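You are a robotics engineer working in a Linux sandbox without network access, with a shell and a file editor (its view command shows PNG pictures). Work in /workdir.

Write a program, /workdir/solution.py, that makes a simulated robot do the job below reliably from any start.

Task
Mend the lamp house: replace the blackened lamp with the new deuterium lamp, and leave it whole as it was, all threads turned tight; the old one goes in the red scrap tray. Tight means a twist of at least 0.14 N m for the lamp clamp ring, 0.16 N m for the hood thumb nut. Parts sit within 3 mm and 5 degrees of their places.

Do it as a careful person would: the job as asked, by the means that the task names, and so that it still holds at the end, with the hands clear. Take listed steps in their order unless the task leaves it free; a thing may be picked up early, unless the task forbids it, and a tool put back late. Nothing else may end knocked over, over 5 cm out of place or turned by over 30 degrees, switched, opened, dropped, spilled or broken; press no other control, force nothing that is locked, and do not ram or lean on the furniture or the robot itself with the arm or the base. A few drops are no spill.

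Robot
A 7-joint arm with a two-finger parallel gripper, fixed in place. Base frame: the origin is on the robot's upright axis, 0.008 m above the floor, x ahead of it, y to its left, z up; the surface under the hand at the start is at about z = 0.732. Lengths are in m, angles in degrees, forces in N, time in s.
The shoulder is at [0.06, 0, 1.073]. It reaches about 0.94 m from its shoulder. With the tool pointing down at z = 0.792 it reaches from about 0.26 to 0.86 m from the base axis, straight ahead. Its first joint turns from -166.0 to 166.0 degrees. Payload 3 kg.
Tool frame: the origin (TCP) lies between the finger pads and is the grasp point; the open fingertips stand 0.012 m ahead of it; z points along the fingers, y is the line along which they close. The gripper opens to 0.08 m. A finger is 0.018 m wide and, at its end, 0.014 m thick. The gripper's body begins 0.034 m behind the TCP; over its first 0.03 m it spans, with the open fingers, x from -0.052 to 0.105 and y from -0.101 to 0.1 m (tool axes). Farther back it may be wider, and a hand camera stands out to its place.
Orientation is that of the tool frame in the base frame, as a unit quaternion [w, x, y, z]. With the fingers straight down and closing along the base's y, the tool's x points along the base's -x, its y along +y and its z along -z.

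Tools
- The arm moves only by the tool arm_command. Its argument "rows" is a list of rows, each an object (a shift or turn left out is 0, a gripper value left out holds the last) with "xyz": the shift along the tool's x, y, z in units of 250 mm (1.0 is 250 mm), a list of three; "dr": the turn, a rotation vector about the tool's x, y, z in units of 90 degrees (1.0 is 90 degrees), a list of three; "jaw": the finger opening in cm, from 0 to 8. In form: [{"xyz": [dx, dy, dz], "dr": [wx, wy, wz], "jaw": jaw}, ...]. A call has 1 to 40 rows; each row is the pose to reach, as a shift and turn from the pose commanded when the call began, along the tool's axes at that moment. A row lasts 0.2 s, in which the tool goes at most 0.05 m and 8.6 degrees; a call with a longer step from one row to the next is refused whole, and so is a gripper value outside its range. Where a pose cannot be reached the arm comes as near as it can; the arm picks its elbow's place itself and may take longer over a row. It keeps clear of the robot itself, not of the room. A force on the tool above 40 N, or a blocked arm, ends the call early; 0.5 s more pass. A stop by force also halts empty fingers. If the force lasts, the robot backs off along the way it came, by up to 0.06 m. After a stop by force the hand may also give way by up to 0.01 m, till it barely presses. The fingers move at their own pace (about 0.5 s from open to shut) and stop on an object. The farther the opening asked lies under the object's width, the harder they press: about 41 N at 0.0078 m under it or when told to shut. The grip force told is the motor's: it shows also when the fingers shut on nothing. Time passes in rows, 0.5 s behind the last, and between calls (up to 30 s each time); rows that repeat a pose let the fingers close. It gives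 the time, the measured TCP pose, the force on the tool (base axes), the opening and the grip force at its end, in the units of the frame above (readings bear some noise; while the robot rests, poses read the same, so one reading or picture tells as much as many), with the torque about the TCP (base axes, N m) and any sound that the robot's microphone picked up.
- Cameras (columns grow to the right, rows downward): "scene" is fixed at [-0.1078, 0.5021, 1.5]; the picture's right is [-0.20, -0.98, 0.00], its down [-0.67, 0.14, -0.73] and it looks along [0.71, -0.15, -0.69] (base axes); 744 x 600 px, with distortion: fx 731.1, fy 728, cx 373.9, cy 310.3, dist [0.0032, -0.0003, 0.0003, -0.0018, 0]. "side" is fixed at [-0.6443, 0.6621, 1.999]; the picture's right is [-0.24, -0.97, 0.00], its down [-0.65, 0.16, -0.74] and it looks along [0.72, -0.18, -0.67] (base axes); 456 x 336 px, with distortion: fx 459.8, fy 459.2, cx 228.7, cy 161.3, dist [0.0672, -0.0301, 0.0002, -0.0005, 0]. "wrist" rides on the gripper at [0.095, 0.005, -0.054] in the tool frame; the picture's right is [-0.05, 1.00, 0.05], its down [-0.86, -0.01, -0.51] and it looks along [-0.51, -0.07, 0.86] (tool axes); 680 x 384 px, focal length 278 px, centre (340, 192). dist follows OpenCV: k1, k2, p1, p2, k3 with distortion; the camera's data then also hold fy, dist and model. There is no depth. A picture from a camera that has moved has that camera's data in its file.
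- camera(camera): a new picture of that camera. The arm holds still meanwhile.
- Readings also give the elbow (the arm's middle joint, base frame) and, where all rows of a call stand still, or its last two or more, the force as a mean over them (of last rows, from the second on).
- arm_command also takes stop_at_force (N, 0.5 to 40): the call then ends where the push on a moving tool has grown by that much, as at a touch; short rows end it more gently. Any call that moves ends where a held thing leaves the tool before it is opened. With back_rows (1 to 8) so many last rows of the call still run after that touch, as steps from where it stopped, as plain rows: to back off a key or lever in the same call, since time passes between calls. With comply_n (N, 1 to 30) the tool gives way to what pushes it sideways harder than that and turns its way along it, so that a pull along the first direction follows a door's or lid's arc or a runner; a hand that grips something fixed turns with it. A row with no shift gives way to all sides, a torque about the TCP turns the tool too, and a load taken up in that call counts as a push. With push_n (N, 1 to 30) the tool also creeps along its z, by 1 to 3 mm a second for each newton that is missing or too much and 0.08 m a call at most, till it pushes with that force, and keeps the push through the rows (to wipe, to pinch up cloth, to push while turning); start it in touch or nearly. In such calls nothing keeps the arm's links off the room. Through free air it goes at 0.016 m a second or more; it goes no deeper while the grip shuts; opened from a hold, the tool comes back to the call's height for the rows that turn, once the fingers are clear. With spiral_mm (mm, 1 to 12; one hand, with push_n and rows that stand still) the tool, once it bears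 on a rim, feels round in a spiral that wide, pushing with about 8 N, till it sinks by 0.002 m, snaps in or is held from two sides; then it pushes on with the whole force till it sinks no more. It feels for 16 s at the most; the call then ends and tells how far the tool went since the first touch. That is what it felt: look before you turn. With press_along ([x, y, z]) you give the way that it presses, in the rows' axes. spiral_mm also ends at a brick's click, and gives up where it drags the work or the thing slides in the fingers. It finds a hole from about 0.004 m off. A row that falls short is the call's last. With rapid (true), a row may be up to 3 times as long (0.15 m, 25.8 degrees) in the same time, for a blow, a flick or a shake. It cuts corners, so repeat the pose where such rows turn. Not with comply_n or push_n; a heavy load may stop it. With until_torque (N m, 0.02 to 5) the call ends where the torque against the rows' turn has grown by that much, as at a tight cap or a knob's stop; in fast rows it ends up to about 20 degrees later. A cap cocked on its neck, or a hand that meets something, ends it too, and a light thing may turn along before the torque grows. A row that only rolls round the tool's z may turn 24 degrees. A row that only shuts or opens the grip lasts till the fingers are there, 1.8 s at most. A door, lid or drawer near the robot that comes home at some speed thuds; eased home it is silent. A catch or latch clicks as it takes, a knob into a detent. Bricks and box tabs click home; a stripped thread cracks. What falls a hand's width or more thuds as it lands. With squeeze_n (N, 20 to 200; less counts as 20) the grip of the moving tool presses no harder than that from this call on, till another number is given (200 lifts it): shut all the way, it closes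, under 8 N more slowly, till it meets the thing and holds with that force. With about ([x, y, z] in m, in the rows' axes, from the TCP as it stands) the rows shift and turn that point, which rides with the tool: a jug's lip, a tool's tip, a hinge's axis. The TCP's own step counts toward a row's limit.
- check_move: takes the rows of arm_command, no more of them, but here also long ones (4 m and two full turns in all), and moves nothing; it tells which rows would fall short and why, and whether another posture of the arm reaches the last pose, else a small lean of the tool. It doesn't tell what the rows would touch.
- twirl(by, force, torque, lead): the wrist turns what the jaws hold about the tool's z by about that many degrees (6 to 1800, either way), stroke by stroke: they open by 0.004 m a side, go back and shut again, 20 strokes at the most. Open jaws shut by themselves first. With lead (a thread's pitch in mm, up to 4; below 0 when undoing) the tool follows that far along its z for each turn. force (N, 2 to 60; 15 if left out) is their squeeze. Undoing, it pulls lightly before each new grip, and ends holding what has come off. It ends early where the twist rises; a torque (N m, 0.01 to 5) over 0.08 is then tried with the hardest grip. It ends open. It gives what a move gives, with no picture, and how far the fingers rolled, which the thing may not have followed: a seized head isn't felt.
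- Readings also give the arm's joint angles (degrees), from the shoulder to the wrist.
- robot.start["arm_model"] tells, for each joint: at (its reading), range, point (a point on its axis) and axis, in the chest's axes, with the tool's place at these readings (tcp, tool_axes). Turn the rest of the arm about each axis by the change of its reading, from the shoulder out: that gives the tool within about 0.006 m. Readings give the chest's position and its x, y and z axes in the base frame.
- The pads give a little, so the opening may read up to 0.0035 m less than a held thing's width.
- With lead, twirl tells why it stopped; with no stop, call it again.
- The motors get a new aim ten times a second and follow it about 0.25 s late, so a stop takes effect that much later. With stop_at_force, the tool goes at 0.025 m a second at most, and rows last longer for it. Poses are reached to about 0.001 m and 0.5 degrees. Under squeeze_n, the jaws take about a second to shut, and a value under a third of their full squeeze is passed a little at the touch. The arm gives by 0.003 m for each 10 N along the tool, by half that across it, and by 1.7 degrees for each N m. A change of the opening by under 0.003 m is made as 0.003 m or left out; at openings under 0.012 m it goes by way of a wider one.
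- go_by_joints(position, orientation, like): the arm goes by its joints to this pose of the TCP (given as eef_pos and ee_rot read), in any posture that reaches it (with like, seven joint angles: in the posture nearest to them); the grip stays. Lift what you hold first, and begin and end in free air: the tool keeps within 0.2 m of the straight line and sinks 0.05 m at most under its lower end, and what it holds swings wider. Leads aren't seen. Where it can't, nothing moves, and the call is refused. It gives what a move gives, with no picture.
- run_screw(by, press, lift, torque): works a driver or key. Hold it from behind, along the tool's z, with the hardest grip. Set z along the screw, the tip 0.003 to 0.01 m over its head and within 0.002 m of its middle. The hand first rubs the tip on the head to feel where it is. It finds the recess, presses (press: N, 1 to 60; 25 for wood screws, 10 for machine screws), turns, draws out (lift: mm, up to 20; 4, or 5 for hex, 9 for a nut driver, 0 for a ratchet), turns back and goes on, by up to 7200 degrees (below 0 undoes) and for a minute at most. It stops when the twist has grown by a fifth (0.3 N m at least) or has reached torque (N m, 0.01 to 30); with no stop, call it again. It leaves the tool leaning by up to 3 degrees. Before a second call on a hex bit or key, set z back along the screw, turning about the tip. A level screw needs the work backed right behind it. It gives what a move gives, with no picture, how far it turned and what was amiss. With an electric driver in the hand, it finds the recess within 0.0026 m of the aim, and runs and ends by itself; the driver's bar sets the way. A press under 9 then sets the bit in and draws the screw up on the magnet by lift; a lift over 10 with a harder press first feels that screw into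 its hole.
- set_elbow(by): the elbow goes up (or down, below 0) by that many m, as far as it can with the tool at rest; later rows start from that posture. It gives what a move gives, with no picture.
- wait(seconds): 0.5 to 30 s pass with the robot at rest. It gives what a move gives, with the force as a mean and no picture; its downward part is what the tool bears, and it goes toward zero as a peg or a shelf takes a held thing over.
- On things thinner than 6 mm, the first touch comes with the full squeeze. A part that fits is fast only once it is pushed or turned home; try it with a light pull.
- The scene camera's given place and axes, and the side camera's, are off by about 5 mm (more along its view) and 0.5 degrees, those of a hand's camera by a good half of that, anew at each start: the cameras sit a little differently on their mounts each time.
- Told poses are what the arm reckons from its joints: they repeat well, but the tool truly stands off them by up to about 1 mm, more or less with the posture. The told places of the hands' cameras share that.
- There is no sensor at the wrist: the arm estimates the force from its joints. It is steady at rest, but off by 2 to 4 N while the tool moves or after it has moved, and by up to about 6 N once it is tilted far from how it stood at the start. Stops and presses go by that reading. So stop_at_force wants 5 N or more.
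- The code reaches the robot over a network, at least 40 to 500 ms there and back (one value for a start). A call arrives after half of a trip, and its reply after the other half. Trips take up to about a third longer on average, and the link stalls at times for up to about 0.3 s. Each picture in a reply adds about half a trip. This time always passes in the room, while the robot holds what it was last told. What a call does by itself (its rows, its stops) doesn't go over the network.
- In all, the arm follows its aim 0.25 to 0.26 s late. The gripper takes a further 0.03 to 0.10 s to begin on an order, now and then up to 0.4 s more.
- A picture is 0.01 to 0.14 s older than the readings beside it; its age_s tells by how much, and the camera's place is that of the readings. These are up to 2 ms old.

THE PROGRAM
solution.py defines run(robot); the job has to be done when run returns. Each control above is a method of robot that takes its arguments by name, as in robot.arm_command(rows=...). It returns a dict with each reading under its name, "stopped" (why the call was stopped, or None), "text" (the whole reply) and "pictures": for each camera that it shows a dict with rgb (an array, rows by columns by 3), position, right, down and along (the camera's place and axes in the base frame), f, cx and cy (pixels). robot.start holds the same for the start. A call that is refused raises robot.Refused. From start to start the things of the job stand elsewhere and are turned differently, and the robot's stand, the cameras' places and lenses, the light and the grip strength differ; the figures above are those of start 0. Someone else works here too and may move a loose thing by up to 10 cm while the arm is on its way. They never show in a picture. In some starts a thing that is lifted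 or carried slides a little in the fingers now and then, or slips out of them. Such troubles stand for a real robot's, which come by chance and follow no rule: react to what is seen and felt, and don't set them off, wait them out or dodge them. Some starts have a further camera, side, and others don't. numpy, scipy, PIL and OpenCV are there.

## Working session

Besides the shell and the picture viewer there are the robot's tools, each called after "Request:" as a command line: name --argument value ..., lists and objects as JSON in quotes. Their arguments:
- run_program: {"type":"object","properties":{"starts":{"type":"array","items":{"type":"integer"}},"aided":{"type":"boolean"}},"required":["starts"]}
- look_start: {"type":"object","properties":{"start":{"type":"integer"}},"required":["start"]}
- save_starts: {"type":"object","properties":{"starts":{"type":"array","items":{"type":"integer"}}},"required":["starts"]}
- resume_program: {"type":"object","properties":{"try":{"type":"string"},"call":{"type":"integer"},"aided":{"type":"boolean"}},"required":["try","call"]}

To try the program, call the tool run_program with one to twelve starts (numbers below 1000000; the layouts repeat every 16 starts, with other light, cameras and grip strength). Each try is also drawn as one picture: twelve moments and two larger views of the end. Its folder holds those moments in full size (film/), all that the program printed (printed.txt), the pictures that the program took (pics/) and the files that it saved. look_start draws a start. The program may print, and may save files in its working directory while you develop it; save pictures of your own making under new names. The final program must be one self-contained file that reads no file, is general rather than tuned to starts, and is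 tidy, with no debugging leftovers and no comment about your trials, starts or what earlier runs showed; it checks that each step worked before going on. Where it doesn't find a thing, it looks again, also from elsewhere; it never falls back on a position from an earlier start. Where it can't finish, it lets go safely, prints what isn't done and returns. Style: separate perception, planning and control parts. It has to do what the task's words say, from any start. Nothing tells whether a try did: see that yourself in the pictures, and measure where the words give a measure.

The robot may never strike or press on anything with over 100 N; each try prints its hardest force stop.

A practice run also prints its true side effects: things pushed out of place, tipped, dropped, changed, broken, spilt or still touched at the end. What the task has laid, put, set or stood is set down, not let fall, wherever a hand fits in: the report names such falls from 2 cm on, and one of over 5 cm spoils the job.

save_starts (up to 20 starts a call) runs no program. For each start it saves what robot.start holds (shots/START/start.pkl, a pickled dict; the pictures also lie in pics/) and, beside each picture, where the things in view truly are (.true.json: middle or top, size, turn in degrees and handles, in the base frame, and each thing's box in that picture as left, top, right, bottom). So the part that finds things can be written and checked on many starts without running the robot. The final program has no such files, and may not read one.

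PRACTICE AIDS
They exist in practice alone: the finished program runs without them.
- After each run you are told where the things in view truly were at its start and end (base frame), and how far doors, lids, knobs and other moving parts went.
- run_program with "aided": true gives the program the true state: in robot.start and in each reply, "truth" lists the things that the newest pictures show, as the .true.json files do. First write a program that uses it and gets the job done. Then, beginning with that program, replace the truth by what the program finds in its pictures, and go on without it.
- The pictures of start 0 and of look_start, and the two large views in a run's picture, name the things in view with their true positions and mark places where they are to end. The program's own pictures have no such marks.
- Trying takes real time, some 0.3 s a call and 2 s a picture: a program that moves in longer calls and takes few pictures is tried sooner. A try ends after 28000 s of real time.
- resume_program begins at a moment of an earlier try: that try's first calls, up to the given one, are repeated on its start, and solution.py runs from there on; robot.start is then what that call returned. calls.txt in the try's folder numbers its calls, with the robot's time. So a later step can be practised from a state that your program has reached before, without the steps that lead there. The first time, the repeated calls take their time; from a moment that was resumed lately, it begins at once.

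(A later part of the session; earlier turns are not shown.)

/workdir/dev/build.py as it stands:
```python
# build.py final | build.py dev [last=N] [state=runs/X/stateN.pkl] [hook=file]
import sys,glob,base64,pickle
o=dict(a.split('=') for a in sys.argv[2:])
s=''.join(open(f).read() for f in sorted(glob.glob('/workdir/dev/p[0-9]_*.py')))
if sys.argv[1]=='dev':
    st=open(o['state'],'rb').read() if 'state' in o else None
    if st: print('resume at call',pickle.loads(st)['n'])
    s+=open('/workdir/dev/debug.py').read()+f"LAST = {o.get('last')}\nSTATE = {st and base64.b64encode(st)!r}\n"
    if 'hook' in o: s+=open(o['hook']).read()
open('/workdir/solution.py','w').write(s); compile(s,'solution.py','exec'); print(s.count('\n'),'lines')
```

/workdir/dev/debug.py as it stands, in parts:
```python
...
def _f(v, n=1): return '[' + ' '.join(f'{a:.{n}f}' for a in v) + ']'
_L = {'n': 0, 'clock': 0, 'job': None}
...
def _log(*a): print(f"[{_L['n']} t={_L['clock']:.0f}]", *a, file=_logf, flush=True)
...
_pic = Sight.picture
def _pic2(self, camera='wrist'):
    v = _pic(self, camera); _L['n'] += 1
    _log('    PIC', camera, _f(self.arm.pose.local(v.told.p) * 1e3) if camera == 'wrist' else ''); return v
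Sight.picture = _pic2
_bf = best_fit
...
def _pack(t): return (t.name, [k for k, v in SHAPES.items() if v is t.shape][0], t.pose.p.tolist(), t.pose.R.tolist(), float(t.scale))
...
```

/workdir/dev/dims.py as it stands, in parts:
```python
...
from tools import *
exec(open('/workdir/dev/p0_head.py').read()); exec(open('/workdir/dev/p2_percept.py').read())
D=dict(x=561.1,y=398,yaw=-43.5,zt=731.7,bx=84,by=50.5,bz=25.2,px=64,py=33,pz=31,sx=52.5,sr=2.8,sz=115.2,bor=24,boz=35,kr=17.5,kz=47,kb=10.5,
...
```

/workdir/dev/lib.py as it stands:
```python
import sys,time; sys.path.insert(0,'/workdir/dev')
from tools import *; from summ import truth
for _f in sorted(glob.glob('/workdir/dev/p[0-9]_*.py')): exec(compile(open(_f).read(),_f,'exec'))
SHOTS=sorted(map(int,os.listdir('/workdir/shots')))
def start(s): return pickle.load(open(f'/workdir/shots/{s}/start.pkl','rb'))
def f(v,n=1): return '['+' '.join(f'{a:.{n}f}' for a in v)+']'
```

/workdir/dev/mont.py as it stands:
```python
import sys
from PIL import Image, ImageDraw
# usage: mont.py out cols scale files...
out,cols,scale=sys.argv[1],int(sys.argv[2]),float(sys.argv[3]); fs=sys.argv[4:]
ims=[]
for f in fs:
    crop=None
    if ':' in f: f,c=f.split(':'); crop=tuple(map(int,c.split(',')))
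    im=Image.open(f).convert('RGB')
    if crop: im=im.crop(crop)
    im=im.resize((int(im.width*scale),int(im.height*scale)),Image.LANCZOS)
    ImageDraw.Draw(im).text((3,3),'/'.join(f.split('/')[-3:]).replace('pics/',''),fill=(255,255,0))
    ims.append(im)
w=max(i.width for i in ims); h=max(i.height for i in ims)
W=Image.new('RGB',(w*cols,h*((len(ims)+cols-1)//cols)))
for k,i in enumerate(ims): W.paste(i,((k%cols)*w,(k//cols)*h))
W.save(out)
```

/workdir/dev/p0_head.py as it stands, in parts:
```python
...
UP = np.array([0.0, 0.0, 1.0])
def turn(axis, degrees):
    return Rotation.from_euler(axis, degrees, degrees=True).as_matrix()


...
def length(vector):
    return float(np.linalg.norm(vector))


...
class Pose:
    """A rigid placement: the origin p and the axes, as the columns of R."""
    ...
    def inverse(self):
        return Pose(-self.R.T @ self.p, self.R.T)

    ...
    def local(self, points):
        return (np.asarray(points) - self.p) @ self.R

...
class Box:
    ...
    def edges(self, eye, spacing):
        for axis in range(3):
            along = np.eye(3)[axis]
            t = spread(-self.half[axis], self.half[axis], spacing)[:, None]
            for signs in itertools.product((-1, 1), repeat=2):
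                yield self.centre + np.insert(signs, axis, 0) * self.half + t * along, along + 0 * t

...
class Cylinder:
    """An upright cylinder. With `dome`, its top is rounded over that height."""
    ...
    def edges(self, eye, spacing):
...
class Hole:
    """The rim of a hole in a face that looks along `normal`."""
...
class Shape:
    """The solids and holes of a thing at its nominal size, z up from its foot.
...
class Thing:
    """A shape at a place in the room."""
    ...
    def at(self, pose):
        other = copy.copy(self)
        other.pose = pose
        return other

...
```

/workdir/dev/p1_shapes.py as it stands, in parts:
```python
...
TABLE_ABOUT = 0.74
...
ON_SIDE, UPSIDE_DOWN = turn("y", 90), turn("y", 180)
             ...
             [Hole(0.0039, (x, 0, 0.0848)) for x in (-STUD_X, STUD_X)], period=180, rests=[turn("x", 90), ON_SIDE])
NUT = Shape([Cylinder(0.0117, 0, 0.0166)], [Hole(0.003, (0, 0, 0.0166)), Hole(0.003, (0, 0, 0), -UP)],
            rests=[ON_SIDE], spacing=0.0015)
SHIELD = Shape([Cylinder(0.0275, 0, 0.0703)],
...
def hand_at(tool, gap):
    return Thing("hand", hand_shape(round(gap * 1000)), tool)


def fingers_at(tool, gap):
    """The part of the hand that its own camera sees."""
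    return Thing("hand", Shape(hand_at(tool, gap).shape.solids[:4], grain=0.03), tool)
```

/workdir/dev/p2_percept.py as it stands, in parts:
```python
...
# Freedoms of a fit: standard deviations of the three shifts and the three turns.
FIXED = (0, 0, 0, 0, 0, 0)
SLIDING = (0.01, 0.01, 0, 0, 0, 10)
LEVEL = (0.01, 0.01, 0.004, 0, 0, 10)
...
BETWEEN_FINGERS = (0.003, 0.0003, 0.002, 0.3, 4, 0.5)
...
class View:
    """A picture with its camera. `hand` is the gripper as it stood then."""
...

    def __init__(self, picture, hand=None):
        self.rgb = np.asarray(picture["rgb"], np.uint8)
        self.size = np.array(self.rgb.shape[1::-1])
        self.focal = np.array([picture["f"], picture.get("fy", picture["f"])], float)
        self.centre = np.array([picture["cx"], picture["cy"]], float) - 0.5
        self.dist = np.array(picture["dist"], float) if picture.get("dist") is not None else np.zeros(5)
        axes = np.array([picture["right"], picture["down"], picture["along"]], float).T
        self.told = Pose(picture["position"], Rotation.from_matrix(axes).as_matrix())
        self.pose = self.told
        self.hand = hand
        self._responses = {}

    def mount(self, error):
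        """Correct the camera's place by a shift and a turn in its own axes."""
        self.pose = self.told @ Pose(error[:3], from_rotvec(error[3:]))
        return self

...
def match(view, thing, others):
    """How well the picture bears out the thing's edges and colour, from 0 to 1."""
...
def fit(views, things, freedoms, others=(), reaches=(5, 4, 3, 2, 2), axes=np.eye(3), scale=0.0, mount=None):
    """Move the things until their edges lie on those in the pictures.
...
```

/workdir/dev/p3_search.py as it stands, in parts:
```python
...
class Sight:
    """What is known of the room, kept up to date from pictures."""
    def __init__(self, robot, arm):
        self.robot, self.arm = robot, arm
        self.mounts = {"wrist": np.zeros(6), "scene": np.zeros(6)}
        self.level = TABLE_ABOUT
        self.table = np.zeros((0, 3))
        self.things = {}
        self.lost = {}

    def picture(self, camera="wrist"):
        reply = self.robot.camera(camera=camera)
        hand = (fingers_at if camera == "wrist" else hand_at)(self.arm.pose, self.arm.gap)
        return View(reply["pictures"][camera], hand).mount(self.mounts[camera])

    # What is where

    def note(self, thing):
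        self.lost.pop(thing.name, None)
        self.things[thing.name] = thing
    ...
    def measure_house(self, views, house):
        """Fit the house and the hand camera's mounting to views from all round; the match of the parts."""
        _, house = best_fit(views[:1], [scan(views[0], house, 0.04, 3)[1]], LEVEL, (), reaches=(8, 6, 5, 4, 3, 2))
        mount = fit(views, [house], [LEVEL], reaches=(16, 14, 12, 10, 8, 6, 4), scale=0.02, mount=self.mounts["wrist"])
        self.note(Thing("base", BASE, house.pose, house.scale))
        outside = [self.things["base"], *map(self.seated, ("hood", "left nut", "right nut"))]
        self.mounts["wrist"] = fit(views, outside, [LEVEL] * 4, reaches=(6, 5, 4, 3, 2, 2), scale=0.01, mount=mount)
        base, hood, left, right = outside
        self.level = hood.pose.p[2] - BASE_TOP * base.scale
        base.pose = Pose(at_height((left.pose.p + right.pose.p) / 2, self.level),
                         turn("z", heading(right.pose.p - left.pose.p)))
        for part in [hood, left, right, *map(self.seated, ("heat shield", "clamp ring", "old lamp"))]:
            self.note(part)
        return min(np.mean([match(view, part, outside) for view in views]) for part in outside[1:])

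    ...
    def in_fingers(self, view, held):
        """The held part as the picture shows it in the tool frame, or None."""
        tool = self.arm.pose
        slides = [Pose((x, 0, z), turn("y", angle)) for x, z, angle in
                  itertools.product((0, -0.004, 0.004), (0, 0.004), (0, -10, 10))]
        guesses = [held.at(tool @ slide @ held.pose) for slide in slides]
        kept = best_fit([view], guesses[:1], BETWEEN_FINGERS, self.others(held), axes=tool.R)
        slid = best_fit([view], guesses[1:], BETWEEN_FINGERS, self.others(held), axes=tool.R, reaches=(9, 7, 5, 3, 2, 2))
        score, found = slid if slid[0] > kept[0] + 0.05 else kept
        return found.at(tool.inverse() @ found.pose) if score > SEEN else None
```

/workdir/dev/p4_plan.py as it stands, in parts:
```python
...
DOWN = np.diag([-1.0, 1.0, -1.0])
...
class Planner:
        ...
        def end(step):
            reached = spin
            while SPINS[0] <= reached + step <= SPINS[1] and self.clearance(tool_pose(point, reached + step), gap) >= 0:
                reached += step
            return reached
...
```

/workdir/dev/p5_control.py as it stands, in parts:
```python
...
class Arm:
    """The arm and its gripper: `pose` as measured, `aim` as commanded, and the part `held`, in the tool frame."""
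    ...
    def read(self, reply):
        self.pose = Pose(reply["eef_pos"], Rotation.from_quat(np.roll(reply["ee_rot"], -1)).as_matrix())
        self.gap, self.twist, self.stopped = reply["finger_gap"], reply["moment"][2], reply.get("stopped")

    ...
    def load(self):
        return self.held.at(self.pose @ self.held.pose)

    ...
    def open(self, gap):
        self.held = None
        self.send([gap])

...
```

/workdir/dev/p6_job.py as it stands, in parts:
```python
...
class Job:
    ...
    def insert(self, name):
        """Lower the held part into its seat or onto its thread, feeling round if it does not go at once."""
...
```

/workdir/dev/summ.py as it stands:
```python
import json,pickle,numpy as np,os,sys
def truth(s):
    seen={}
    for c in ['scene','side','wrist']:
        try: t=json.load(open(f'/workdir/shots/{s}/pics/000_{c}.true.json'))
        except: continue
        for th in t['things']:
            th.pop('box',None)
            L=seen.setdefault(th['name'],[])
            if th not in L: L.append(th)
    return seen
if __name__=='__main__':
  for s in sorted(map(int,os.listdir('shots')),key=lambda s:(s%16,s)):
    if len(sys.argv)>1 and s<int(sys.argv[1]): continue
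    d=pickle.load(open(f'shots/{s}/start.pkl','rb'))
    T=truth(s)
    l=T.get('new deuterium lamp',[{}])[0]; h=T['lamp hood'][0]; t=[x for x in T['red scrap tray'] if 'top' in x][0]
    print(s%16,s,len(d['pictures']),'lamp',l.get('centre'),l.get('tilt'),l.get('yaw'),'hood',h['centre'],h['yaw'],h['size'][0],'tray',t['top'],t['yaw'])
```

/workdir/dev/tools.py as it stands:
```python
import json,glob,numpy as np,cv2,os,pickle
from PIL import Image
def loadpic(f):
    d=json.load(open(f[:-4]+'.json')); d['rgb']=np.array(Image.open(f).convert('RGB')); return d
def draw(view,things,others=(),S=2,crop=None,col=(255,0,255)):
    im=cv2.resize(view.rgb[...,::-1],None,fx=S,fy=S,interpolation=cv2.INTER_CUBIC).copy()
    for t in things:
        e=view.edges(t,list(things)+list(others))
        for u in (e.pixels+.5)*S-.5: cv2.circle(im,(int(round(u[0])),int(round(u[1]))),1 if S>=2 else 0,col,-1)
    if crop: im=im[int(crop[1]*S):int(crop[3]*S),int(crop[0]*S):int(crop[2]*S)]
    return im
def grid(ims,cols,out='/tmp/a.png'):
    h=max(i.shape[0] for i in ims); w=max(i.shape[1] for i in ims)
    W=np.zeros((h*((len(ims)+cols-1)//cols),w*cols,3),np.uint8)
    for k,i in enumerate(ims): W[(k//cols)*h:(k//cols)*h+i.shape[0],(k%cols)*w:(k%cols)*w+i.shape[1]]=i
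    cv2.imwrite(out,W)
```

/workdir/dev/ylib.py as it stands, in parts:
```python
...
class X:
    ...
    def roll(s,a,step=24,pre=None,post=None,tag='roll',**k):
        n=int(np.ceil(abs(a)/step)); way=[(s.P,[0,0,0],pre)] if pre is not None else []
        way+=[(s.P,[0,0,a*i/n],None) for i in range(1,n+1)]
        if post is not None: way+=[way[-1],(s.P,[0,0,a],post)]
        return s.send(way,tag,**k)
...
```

View /tmp/a.png

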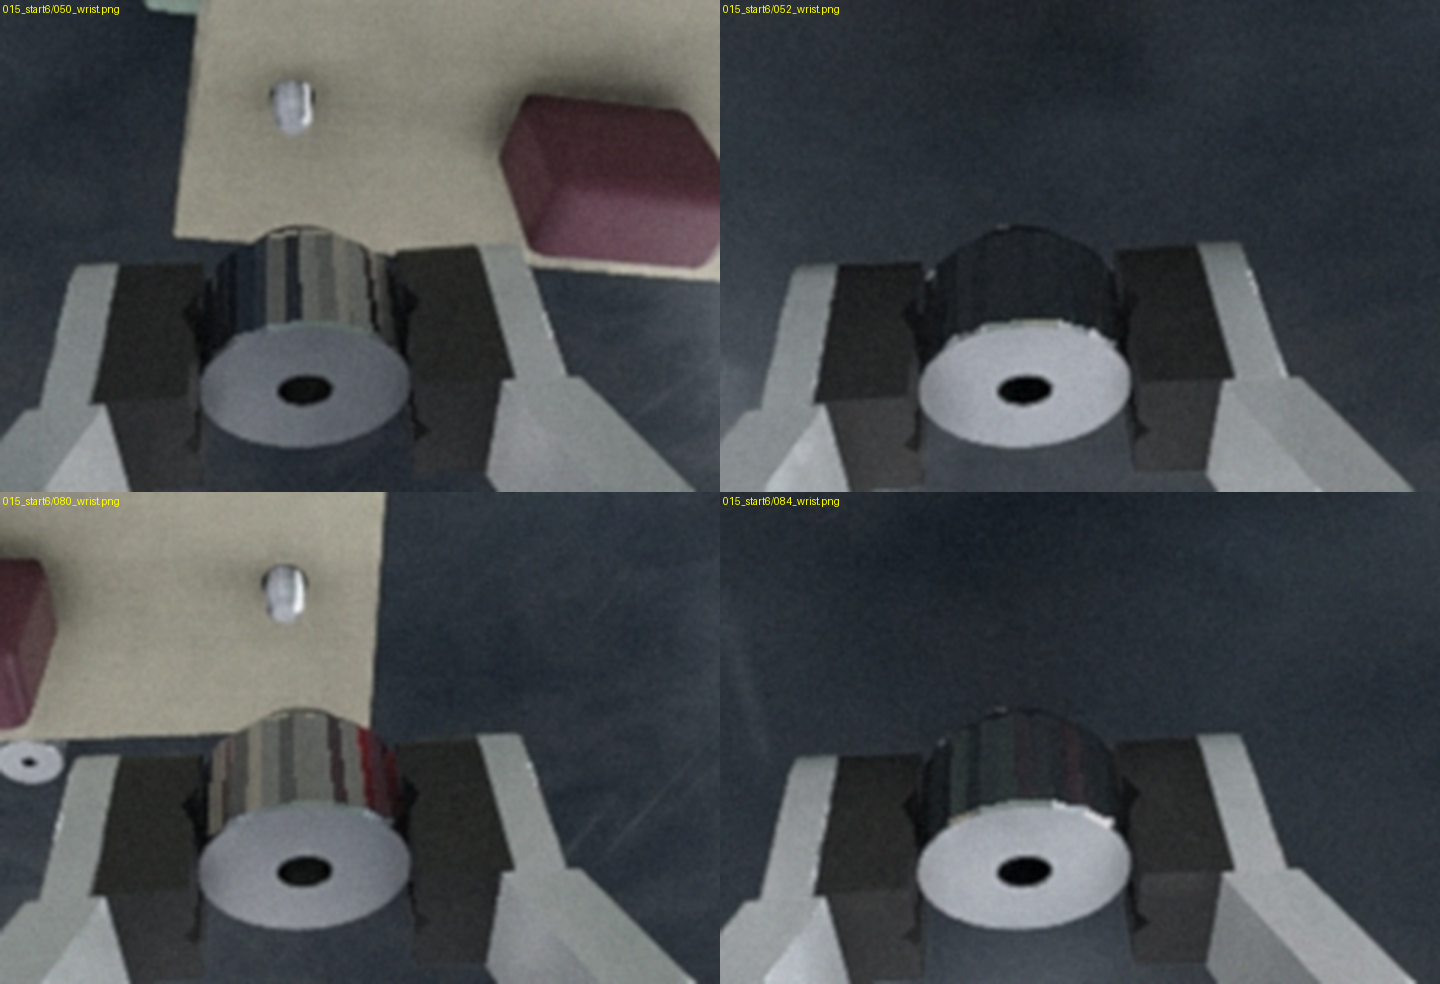

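```bash
cd /workdir && cat >> dev/lib.py <<'EOF'
def cam_in_tool(s):
    d=start(s); tool=Pose(d['eef_pos'],Rotation.from_quat(np.roll(d['ee_rot'],-1)).as_matrix())
    return tool.inverse()@View(d['pictures']['wrist']).told
def wview(fn,s,gap,mount):
    v=View(loadpic(fn)); tool=v.told@cam_in_tool(s).inverse(); v.hand=fingers_at(tool,gap); m=np.array(mount,float); m[:3]/=1e3
    return v.mount(m),tool
EOF
cat > /tmp/t7.py <<'EOF'
exec(open('/workdir/dev/lib.py').read())
ims=[]
for n in ('050','052'):
    v,tool=wview(f'/workdir/runs/015_start6/pics/{n}_wrist.png',6,.0215,[.8,.5,1.3,.16,.22,.11])
    nut=Thing('left nut',NUT,tool@Pose((0,0,.016),DOWN),.993)
    a=nut.at(nut.pose); fit([v],[a],[BETWEEN_FINGERS],axes=tool.R)
    b=nut.at(tool@Pose((-.014,0,.021),turn('y',8.5)@DOWN)); 
    b2=nut.at(tool@Pose((-.014,0,.021),turn('y',-8.5)@DOWN)); b=max((b,b2),key=lambda t:match(v,t,[]))
    for t in (nut,a,b):
        print(n,f(tool.local(t.pose.p)*1e3),match(v,t,[]),v.edges(t,[]).share)
        ims.append(draw(v,[t],S=4,crop=(280,270,400,384)))
grid(ims,3)
EOF
python3 /tmp/t7.py
```

```text
050 [0.0 0.0 16.0] 0.20956633829638724 0.6199437897089538
050 [-1.1 -0.1 15.1] 0.6977810624574947 0.6109342719499283
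050 [-14.0 -0.0 21.0] 0.8721212397238122 0.6668881261235705
052 [0.0 0.0 16.0] 0.38097593959326453 0.6199437897089136
052 [-0.4 -0.0 14.8] 0.7590456306950292 0.6193682456345283
052 [-14.0 0.0 21.0] 0.888393691662929 0.6668881261235693
```

View /tmp/a.png

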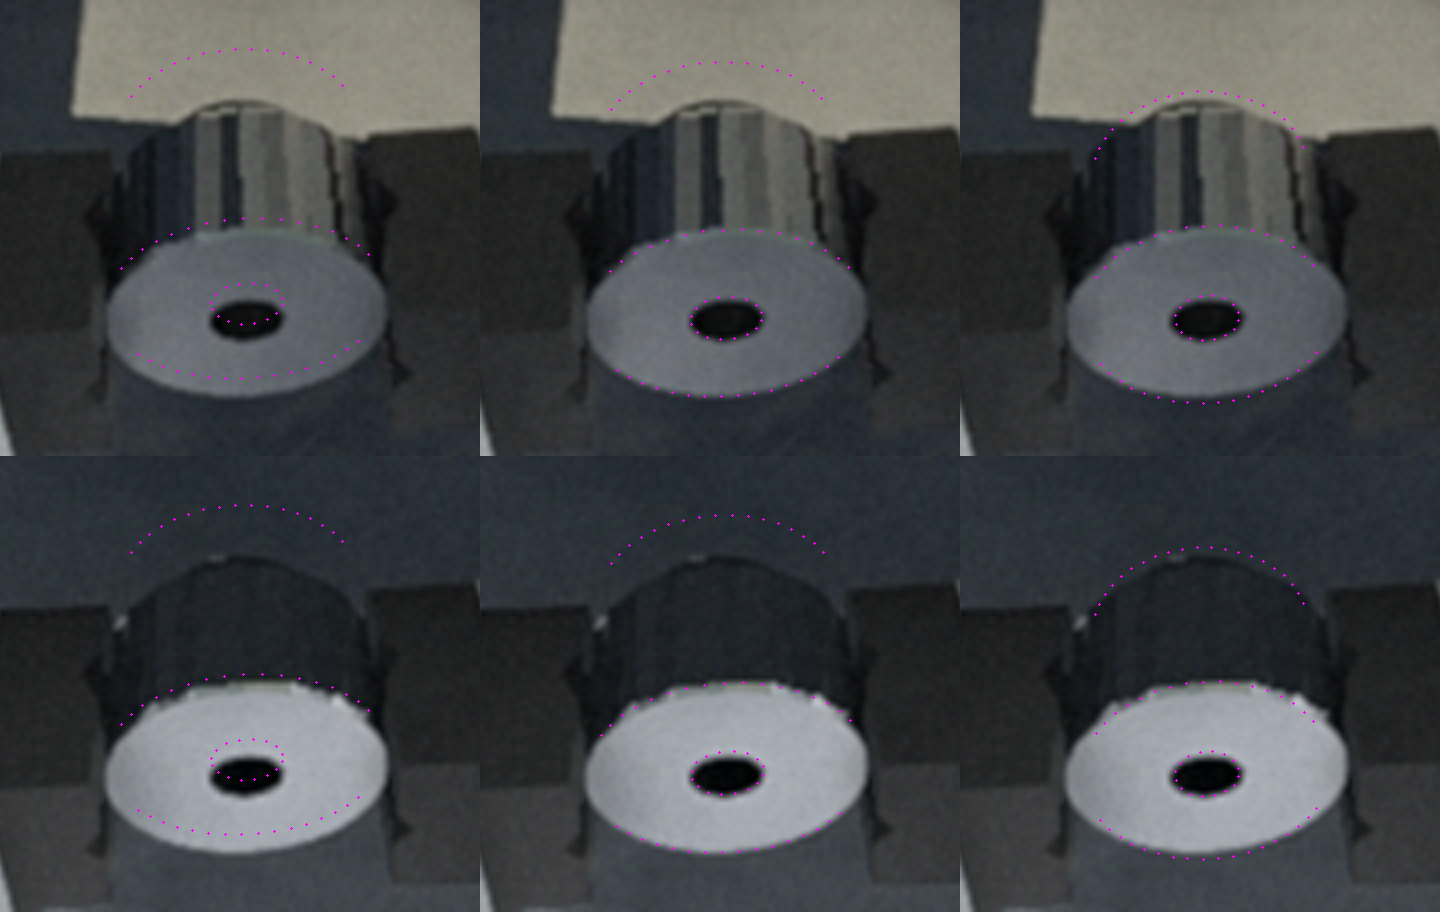

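```bash
cd /workdir && ls runs/013_start0/pics runs/012_start0/pics | grep png | tr '\n' ' '; python3 dev/mont.py /tmp/a.png 2 1 runs/015_start6/pics/004_wrist.png runs/015_start6/pics/006_wrist.png runs/015_start6/pics/023_wrist.png runs/015_start6/pics/028_wrist.png runs/015_start6/pics/065_wrist.png runs/015_start6/pics/082_wrist.png; python3 -c "
import sys; sys.path.insert(0,'dev')
from summ import truth
print(truth(0)['hood thumb nut']); print(truth(6)['hood thumb nut'])"
```

```text
316_wrist.png 319_wrist.png 324_wrist.png 329_wrist.png 332_wrist.png 336_wrist.png 340_wrist.png 345_wrist.png 350_wrist.png 356_wrist.png 359_wrist.png 363_wrist.png 367_wrist.png 372_wrist.png 000_scene.png 000_side.png 000_wrist.png 002_wrist.png 005_wrist.png 007_wrist.png 010_wrist.png 012_wrist.png 016_wrist.png 018_wrist.png 022_wrist.png 024_wrist.png 028_wrist.png 030_wrist.png 050_wrist.png 060_wrist.png 071_wrist.png 074_wrist.png 077_wrist.png [{'name': 'hood thumb nut', 'centre': [0.523, 0.434, 0.851], 'size': [0.024, 0.023, 0.017], 'yaw': 19.0, 'tilt': 0, 'foot_top_z': [0.843, 0.859]}, {'name': 'hood thumb nut', 'centre': [0.599, 0.362, 0.85], 'size': [0.024, 0.023, 0.017], 'yaw': 131.0, 'tilt': 0, 'foot_top_z': [0.842, 0.859]}]
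[{'name': 'hood thumb nut', 'centre': [0.562, 0.367, 0.855], 'size': [0.024, 0.023, 0.016], 'yaw': 76.0, 'tilt': 0, 'foot_top_z': [0.847, 0.863]}, {'name': 'hood thumb nut', 'centre': [0.646, 0.306, 0.856], 'size': [0.024, 0.023, 0.016], 'yaw': -73.0, 'tilt': 0, 'foot_top_z': [0.848, 0.865]}]
```

View /tmp/a.png

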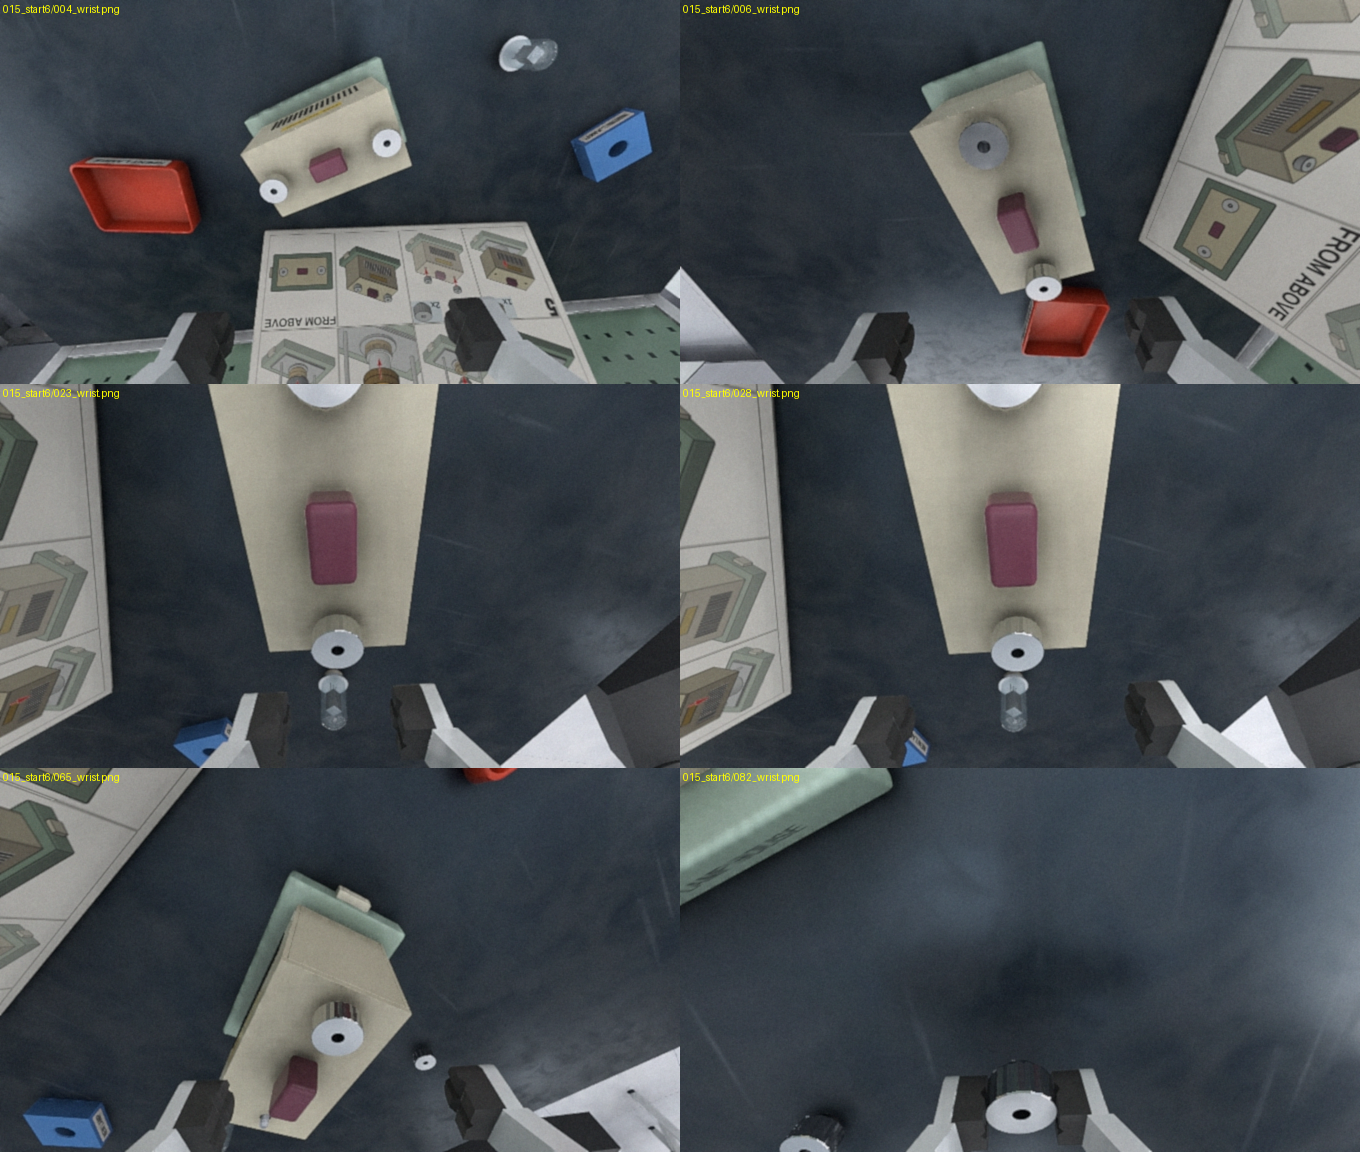

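```bash
cd /workdir && python3 dev/mont.py /tmp/a.png 2 1 runs/015_start6/pics/011_wrist.png runs/015_start6/pics/014_wrist.png runs/013_start0/pics/010_wrist.png runs/013_start0/pics/012_wrist.png
```

```text
(no output)
```

View /tmp/a.png

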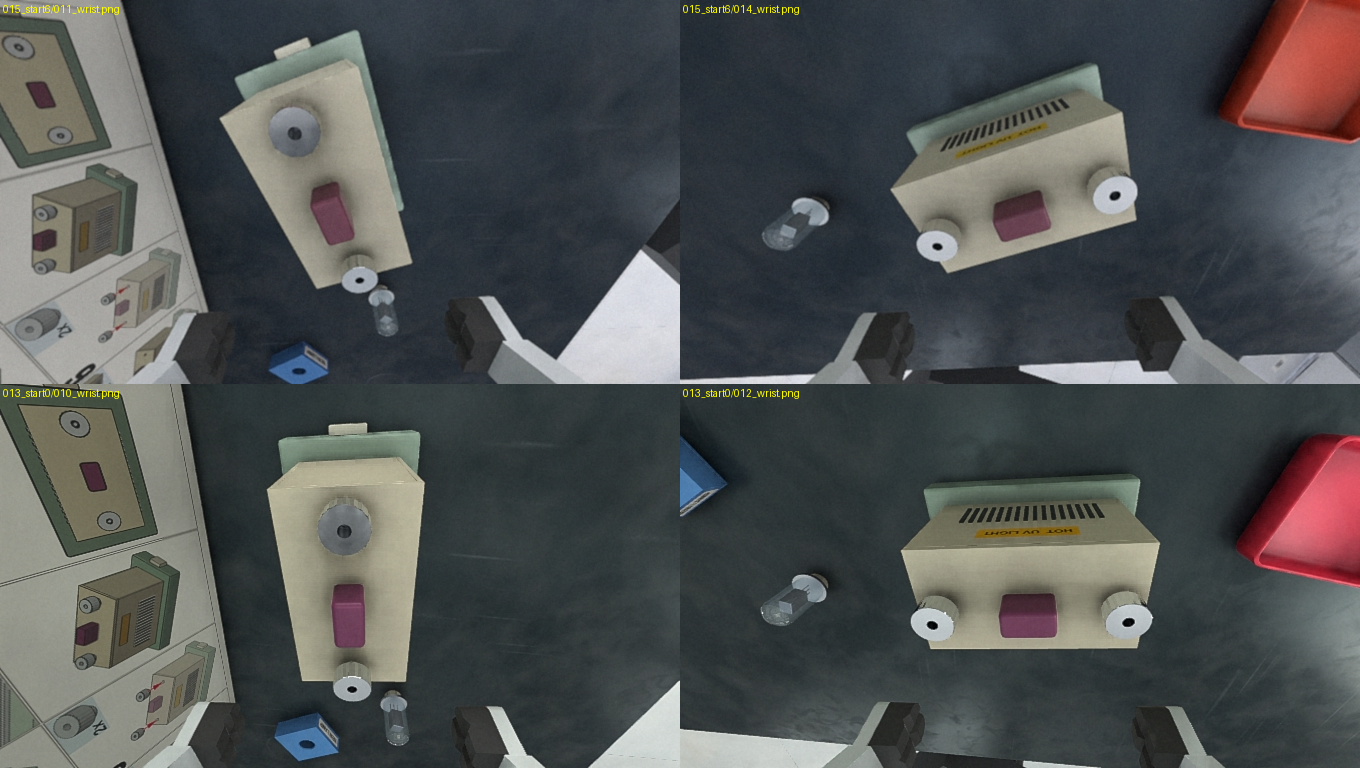

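```bash
cd /workdir && cat > /tmp/t7.py <<'EOF'
exec(open('/workdir/dev/lib.py').read())
ims=[]
for n in ('050','052','080','084'):
    v,tool=wview(f'/workdir/runs/015_start6/pics/{n}_wrist.png',6,.0215,[.8,.5,1.3,.16,.22,.11])
    v.hand=None
    for z0 in (.003,.0035,.004,.0045,.005):
        sh=Shape([Cylinder(0.0117, z0, 0.0166)], [Hole(0.003, (0, 0, 0.0166))], spacing=0.0015)
        a=Thing('left nut',sh,tool@Pose((0,0,.0148),DOWN),.993); fit([v],[a],[(0.003,0.0003,0.002,0,0,0)],axes=tool.R)
        print(n,z0,f(tool.local(a.pose.p)*1e3),round(match(v,a,[]),2),end=' | ')
    print()
EOF
python3 /tmp/t7.py; sed -n 33,82p runs/015_start6/log.txt | cut -c1-190
```

```text
050 0.003 [-0.2 -0.1 14.7] 0.73 | 050 0.0035 [-0.8 -0.1 15.0] 0.83 | 050 0.004 [-0.3 -0.1 14.8] 0.84 | 050 0.0045 [-0.2 -0.1 14.7] 0.85 | 050 0.005 [-0.2 -0.1 14.7] 0.86 | 
052 0.003 [0.1 -0.1 14.6] 0.77 | 052 0.0035 [0.1 -0.1 14.6] 0.81 | 052 0.004 [-0.3 -0.1 14.8] 0.9 | 052 0.0045 [-0.2 -0.1 14.7] 0.9 | 052 0.005 [0.1 -0.1 14.6] 0.9 | 
080 0.003 [-1.5 0.2 16.4] 0.85 | 080 0.0035 [-0.7 0.1 16.0] 0.87 | 080 0.004 [0.6 -0.0 15.4] 0.87 | 080 0.0045 [1.0 -0.1 15.2] 0.88 | 080 0.005 [1.1 -0.1 15.2] 0.89 | 
084 0.003 [1.4 -0.1 15.0] 0.73 | 084 0.0035 [1.4 -0.1 15.0] 0.78 | 084 0.004 [1.1 -0.1 15.1] 0.8 | 084 0.0045 [1.2 -0.1 15.1] 0.83 | 084 0.005 [1.4 -0.1 15.0] 0.85 | 
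[20 t=40] STEP 1 take off the left nut
[20 t=40] mount [0.8 0.5 1.3] [0.16 0.22 0.11] 0.7373394236259088 0.9932534340701747 base@[604.5 335.9 737.3] yaw=-36.0 tilt=0.0 leaflet@[693.8 503.7 737.3] yaw=-59.6 tilt=30.0 hood@[604.5 3
[20 t=40]   grasp left nut@[562.5 366.3 846.4] yaw=-36.0 tilt=0.0 None -> [562.5 366.3 861.3] spin=108 tilt=0 cpu=0.1
[21 t=41]     . 2  [562.3 366.7 896.6] spin=108 tilt=0 e=[-0.2 0.4 0.3] F=[-0.2 -0.6 0.1] Mz=-0.37 gap=79.8 g=0.0  
[22 t=41]     PIC wrist [88.7 -1.2 -50.5]
[22 t=41]      fit track 0.94 hood d=[0.4 0.2 0.0] [0.0 0.0 -0.0]
[22 t=41]      fit check 0.79 left nut d=[0.4 0.3 0.2] [0.0 0.0 -0.0]
[22 t=41]   grasp left nut@[562.5 366.3 846.4] yaw=-36.0 tilt=0.0 None -> [562.5 366.3 861.3] spin=108 tilt=0 cpu=0.1
[22 t=41]   approach left nut  -> [562.5 366.3 861.3] spin=108 tilt=0 cpu=0.4
[23 t=44]     . 2  [562.4 366.8 896.8] spin=108 tilt=0 e=[-0.1 0.5 0.4] F=[-0.1 -0.4 0.6] Mz=-0.37 gap=36.9 g=0.1  
[24 t=46]     . 9 {'stop_at_force': 6} [562.8 366.3 860.8] spin=108 tilt=0 e=[0.3 -0.0 -0.5] F=[-1.4 0.6 0.8] Mz=-0.09 gap=36.9 g=0.1  
[25 t=48]     . 2 {'squeeze_n': 42} [562.7 366.4 860.9] spin=108 tilt=0 e=[0.2 0.1 -0.4] F=[-1.5 0.4 0.8] Mz=-0.05 gap=22.2 g=42.7  
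[25 t=48]   take_hold left nut None -> left nut@[562.5 366.3 846.4] yaw=-36.0 tilt=0.0 cpu=0.4
[25 t=48]   sweep [0.5623826  0.36642924 0.8610988 ] 0.0312 107.9309 -> (-96.0691, 209.9309) cpu=0.5
[26 t=55]     . 29  [562.4 366.5 862.3] spin=210 tilt=-0 e=[0.0 0.1 -3.4] F=[1.3 1.1 -8.6] Mz=-0.14 gap=22.5 g=43.1  
[27 t=63]     . 34  [562.4 366.7 862.6] spin=210 tilt=0 e=[0.0 0.3 -3.9] F=[1.1 2.1 -10.0] Mz=-0.22 gap=22.8 g=42.8  
[28 t=71]     . 34  [562.6 366.6 863.9] spin=210 tilt=-0 e=[0.2 0.2 -3.5] F=[0.0 1.4 -7.5] Mz=-0.2 gap=22.5 g=42.7  
[29 t=79]     . 34  [562.1 365.8 864.9] spin=210 tilt=-0 e=[-0.3 -0.6 -3.3] F=[-0.4 -3.5 -6.8] Mz=-0.29 gap=22.8 g=43.0  
[30 t=86]     . 34  [562.2 366.0 865.8] spin=210 tilt=-0 e=[-0.2 -0.4 -3.3] F=[1.2 1.9 -7.4] Mz=-0.17 gap=22.2 g=43.1  
[31 t=94]     . 34  [562.3 366.3 866.8] spin=210 tilt=0 e=[-0.1 -0.1 -3.1] F=[0.9 1.6 -7.6] Mz=-0.18 gap=23.1 g=43.0  
[32 t=102]     . 34  [562.5 366.8 867.3] spin=210 tilt=0 e=[0.1 0.4 -3.5] F=[0.3 0.5 -9.0] Mz=-0.28 gap=22.2 g=43.2  
[33 t=110]     . 34  [562.2 366.0 871.4] spin=210 tilt=-0 e=[-0.2 -0.4 -0.2] F=[-1.4 1.3 0.5] Mz=-0.3 gap=23.1 g=42.7  
[33 t=110]   undo -> None cpu=0.1
[34 t=112]     . 6 {'stop_at_force': 6} [562.7 366.7 892.1] spin=210 tilt=-0 e=[0.3 0.3 0.5] F=[-0.8 0.4 -1.1] Mz=-0.23 gap=23.1 g=43.1  
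[35 t=112]     PIC wrist [88.7 -1.3 -50.2]
[35 t=112]      fit in_fingers 0.67 left nut d=[-0.5 -0.8 0.9] [-1.1 0.5 0.0]
[35 t=112]      fit in_fingers 0.66 left nut d=[0.4 1.1 0.3] [8.3 -3.7 0.0]
[35 t=112]   in_fingers  left nut@[0.5 0.0 16.3] yaw=102.2 tilt=179.8 -> left nut@[-0.5 -0.1 15.4] yaw=102.2 tilt=178.9 cpu=0.2
[35 t=112]   pick left nut -> None cpu=1.1
[35 t=112]   parking left nut@[-0.5 -0.1 15.4] yaw=102.2 tilt=178.9 -> [464.7 215.9 752.8] spin=195 tilt=1 cpu=0.1
[36 t=116]     . 10  [464.9 215.7 772.8] spin=195 tilt=1 e=[0.2 -0.2 0.0] F=[-1.7 0.2 0.3] Mz=-0.2 gap=23.1 g=42.7  
[37 t=116]     PIC wrist [88.4 -0.8 -50.6]
[37 t=116]      fit in_fingers 0.75 left nut d=[0.5 -0.0 0.6] [-0.4 0.5 -0.0]
[37 t=116]      fit in_fingers 0.84 left nut d=[-7.8 -7.6 -6.2] [1.8 -1.8 -0.0]
[37 t=116]   in_fingers  left nut@[-0.5 -0.1 15.4] yaw=102.2 tilt=178.9 -> left nut@[-14.1 0.0 21.1] yaw=102.1 tilt=171.5 cpu=0.2
[37 t=116]   parking left nut@[-14.1 0.0 21.1] yaw=102.1 tilt=171.5 -> [472.4 223.3 760.3] spin=195 tilt=9 cpu=0.1
[38 t=118]     . 2  [472.9 223.0 780.6] spin=195 tilt=8 e=[0.5 -0.3 0.3] F=[-0.9 -0.1 -1.1] Mz=-0.26 gap=23.1 g=43.8  [-14 29 31 141 -58 12 -153]
[39 t=118]     PIC wrist [88.5 -1.2 -50.4]
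[39 t=118]      fit in_fingers 0.76 left nut d=[0.8 0.9 0.0] [0.8 -0.9 0.0]
[39 t=118]      fit in_fingers 0.77 left nut d=[3.8 3.7 -1.6] [6.8 -7.2 -0.0]
[39 t=118]   in_fingers  left nut@[-14.1 0.0 21.1] yaw=102.1 tilt=171.5 -> left nut@[-12.9 -0.1 21.3] yaw=102.1 tilt=172.8 cpu=0.2
[40 t=120]     . 5 {'stop_at_force': 6} [472.1 223.0 766.0] spin=195 tilt=8 e=[-0.3 -0.3 -0.3] F=[-1.5 0.1 0.2] Mz=-0.09 gap=23.1 g=42.8  [-11 31 28 140 -62 11 -150]
[41 t=123]     . 10 {'stop_at_force': 6} [472.1 223.3 755.6] spin=195 tilt=8 e=[-0.3 0.0 -0.0] F=[-0.4 0.1 1.0] Mz=-0.07 gap=23.1 g=43.1 stopped in row 10: the force on the tool changed by a
[42 t=124]     . 3 {'stop_at_force': 6} [472.2 223.3 755.5] spin=195 tilt=8 e=[-0.2 0.0 -0.0] F=[0.1 0.2 1.3] Mz=-0.07 gap=23.1 g=43.2 stopped in row 3: the force on the tool changed by as m
[42 t=124]   land [472.4 223.3 760.3] spin=195 tilt=9 -> -0.0048 cpu=0.0
[43 t=126]     . 1  [472.2 223.3 755.5] spin=195 tilt=8 e=[-0.2 0.0 -0.0] F=[0.0 0.2 1.3] Mz=-0.09 gap=35.1 g=0.1  [-9 33 26 138 -65 10 -147]
[44 t=128]     . 7 {'stop_at_force': 6} [471.1 222.2 780.6] spin=195 tilt=8 e=[0.1 0.2 0.2] F=[0.1 -1.4 0.0] Mz=-0.27 gap=35.1 g=0.0  [-14 29 31 141 -59 12 -152]
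[45 t=129]     . 1  [471.2 222.2 780.5] spin=195 tilt=8 e=[0.2 0.2 0.1] F=[0.1 -1.4 0.0] Mz=-0.22 gap=80.1 g=0.0  [-14 29 31 141 -59 12 -152]
[45 t=129]   park -> None cpu=0.7
[45 t=129] STEP 2 take off the right nut
```

```bash
cd /workdir && python3 - <<'EOF'
import re
def sub(fn,a,b,n=1):
    s=open(fn).read(); assert s.count(a)>=1,(fn,a); assert n==0 or s.count(a)==n,(fn,a,s.count(a)); open(fn,'w').write(s.replace(a,b))
open('dev/ed.py','w').write('''def sub(fn,a,b,n=1):
    fn='/workdir/dev/'+fn
    s=open(fn).read(); assert s.count(a)>=1,(fn,a); assert n==0 or s.count(a)==n,(fn,a,s.count(a)); open(fn,'w').write(s.replace(a,b))
def method(fn,name,new,indent='    '):
    """replace a whole def (with decorators not included)"""
    import re
    fn='/workdir/dev/'+fn; s=open(fn).read()
    m=list(re.finditer(r'^'+indent+r'def '+name+r'\\(.*?\\n(?=\\n*(?:'+(indent+r'\\S|' if indent else '')+r'\\S|\\Z))',s,re.S|re.M)); assert len(m)==1,(name,len(m))
    m=m[0]; open(fn,'w').write(s[:m.start()]+(new.strip('\\n')+'\\n' if new.strip() else '')+(s[m.end():] if new.strip() else s[m.end():].lstrip('\\n')))
''')
exec(open('dev/ed.py').read())
sub('p1_shapes.py','''NUT = Shape([Cylinder(0.0117, 0, 0.0166)], [Hole(0.003, (0, 0, 0.0166)), Hole(0.003, (0, 0, 0), -UP)],
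            rests=[ON_SIDE], spacing=0.0015)''','''NUT = Shape([Cylinder(0.007, 0, 0.0045, weight=0.3), Cylinder(0.0117, 0.0045, 0.0166)],
            [Hole(0.003, (0, 0, 0.0166)), Hole(0.003, (0, 0, 0), -UP)], rests=[ON_SIDE], spacing=0.0015)''')
sub('p3_search.py','''        self.level = TABLE_ABOUT
''','''        self.tool_from_camera = View(robot.start["pictures"]["wrist"]).told.inverse() @ arm.pose
        self.level = TABLE_ABOUT
''')
method('p3_search.py','picture','''
    def picture(self, camera="wrist"):
        view = View(self.robot.camera(camera=camera)["pictures"][camera]).mount(self.mounts[camera])
        if camera == "wrist":
            view.hand = fingers_at(view.told @ self.tool_from_camera, self.arm.gap)
        else:
            view.hand = hand_at(self.arm.pose, self.arm.gap)
        return view
''')
sub('p2_percept.py','def __init__(self, picture, hand=None):','def __init__(self, picture):')
sub('p2_percept.py','self.hand = hand','self.hand = None')
sub('p2_percept.py','FIXED = (0, 0, 0, 0, 0, 0)\n','')
sub('p3_search.py','        tool = self.arm.pose\n        slides','        tool = view.hand.pose\n        slides')
sub('p3_search.py','slid[0] > kept[0] + 0.05','slid[0] > kept[0] + 0.12')
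# debug: context per picture, truth comparison
sub('debug.py','''    v = _pic(self, camera); _L['n'] += 1
    _log('    PIC', camera, _f(self.arm.pose.local(v.told.p) * 1e3) if camera == 'wrist' else ''); return v
''','''    rb = self.robot
    class _R:
        def camera(_, **k):
            _L['cam'] = rb.camera(**k); return _L['cam']
    self.robot = _R()
    try: v = _pic(self, camera)
    finally: self.robot = rb
    _L['n'] += 1; T = _L['cam'].get('truth') or []
    if isinstance(T, dict): T = T.get('things') or [t for x in T.values() if isinstance(x, (list, dict)) for t in (x['things'] if isinstance(x, dict) else x)]
    _CTX.append(dict(n=_L['n'], camera=camera, pose=(self.arm.pose.p, self.arm.pose.R), hand=(v.hand.pose.p, v.hand.pose.R), gap=self.arm.gap, held=self.arm.held and _pack(self.arm.held), things=[_pack(t) for t in self.things.values()], lost=[_pack(t) for t in self.lost.values()], mounts={k: m.copy() for k, m in self.mounts.items()}, level=self.level, truth=T, table=self.table if len(_CTX) % 10 == 9 else None))
    pickle.dump(_CTX, open('ctx.pkl', 'wb'))
    mine = [*self.things.values(), *([self.arm.load] if self.arm.held else [])]; out = []
    for t in T:
        key = _NAMES.get(t.get('name')); c = [m for m in mine if key and m.name.endswith(key)]
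        if c and 'centre' in t and key != 'hood':
            m = min(c, key=lambda m: length(m.middle - t['centre'])); e = (np.array(t['centre']) - m.middle) * 1e3
            if length(e) > 2.5 or abs(t.get('tilt', 0) - m.pose.tilt) > 2.5 or (self.arm.held and m.name == self.arm.held.name): out.append(f"{m.name}:true-est={_f(e, 0)} tilt {t.get('tilt')}/{m.pose.tilt:.0f}")
    _log('    PIC', len(_CTX) - 1, camera, *out); return v
_CTX = []
_NAMES = {'hood thumb nut': 'nut', 'lamp hood': 'hood', 'new deuterium lamp': 'new lamp', 'blackened lamp': 'old lamp', 'lamp clamp ring': 'ring', 'heat shield': 'shield', 'lamp heat shield': 'shield'}
''')
EOF
cat >> dev/lib.py <<'EOF'
SHAPES = {k: v for k, v in list(globals().items()) if isinstance(v, Shape)}
def unpack(t): return Thing(t[0], SHAPES[t[1]], Pose(t[2], t[3]), t[4])
def ctxs(run): return pickle.load(open(f'/workdir/runs/{run}/ctx.pkl','rb'))
def ctx(run,k):
    """-> sight, view, ctx dict of the k-th picture of a run"""
    C=ctxs(run); c=C[k]; fs=sorted((x for x in glob.glob(f'/workdir/runs/{run}/pics/*.png') if '/000_' not in x),key=lambda x:int(x.split('/')[-1].split('_')[0]))
    arm=Arm.__new__(Arm); arm.pose=arm.aim=Pose(*c['pose']); arm.gap=c['gap']; arm.held=c['held'] and unpack(c['held'])
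    S=Sight.__new__(Sight); S.arm=arm; S.mounts=c['mounts']; S.level=c['level']; S.things={t[0]:unpack(t) for t in c['things']}; S.lost={t[0]:unpack(t) for t in c['lost']}
    S.table=next((x['table'] for x in C[::-1] if x['table'] is not None),np.zeros((0,3)))
    c['file']=fs[len(fs)-len(C)+k]; v=View(loadpic(c['file'])).mount(S.mounts[c['camera']]); v.hand=(fingers_at if c['camera']=='wrist' else hand_at)(Pose(*c['hand']),c['gap'])
    return S,v,c
EOF
grep -o '"name": "[^"]*"' -rh shots/0 runs/012_start0 2>/dev/null | sort | uniq -c; grep -h -o "[a-z ]*shield[a-z ]*" -r runs/0*/printed.txt | sort | uniq -c | head; python3 dev/build.py dev
```

```text
      6 "name": "hood thumb nut"
      3 "name": "lamp hood"
      3 "name": "new deuterium lamp"
      3 "name": "red scrap tray"
      2      heat shield 
      2  shield 
      3 heat shield
1757 lines
```

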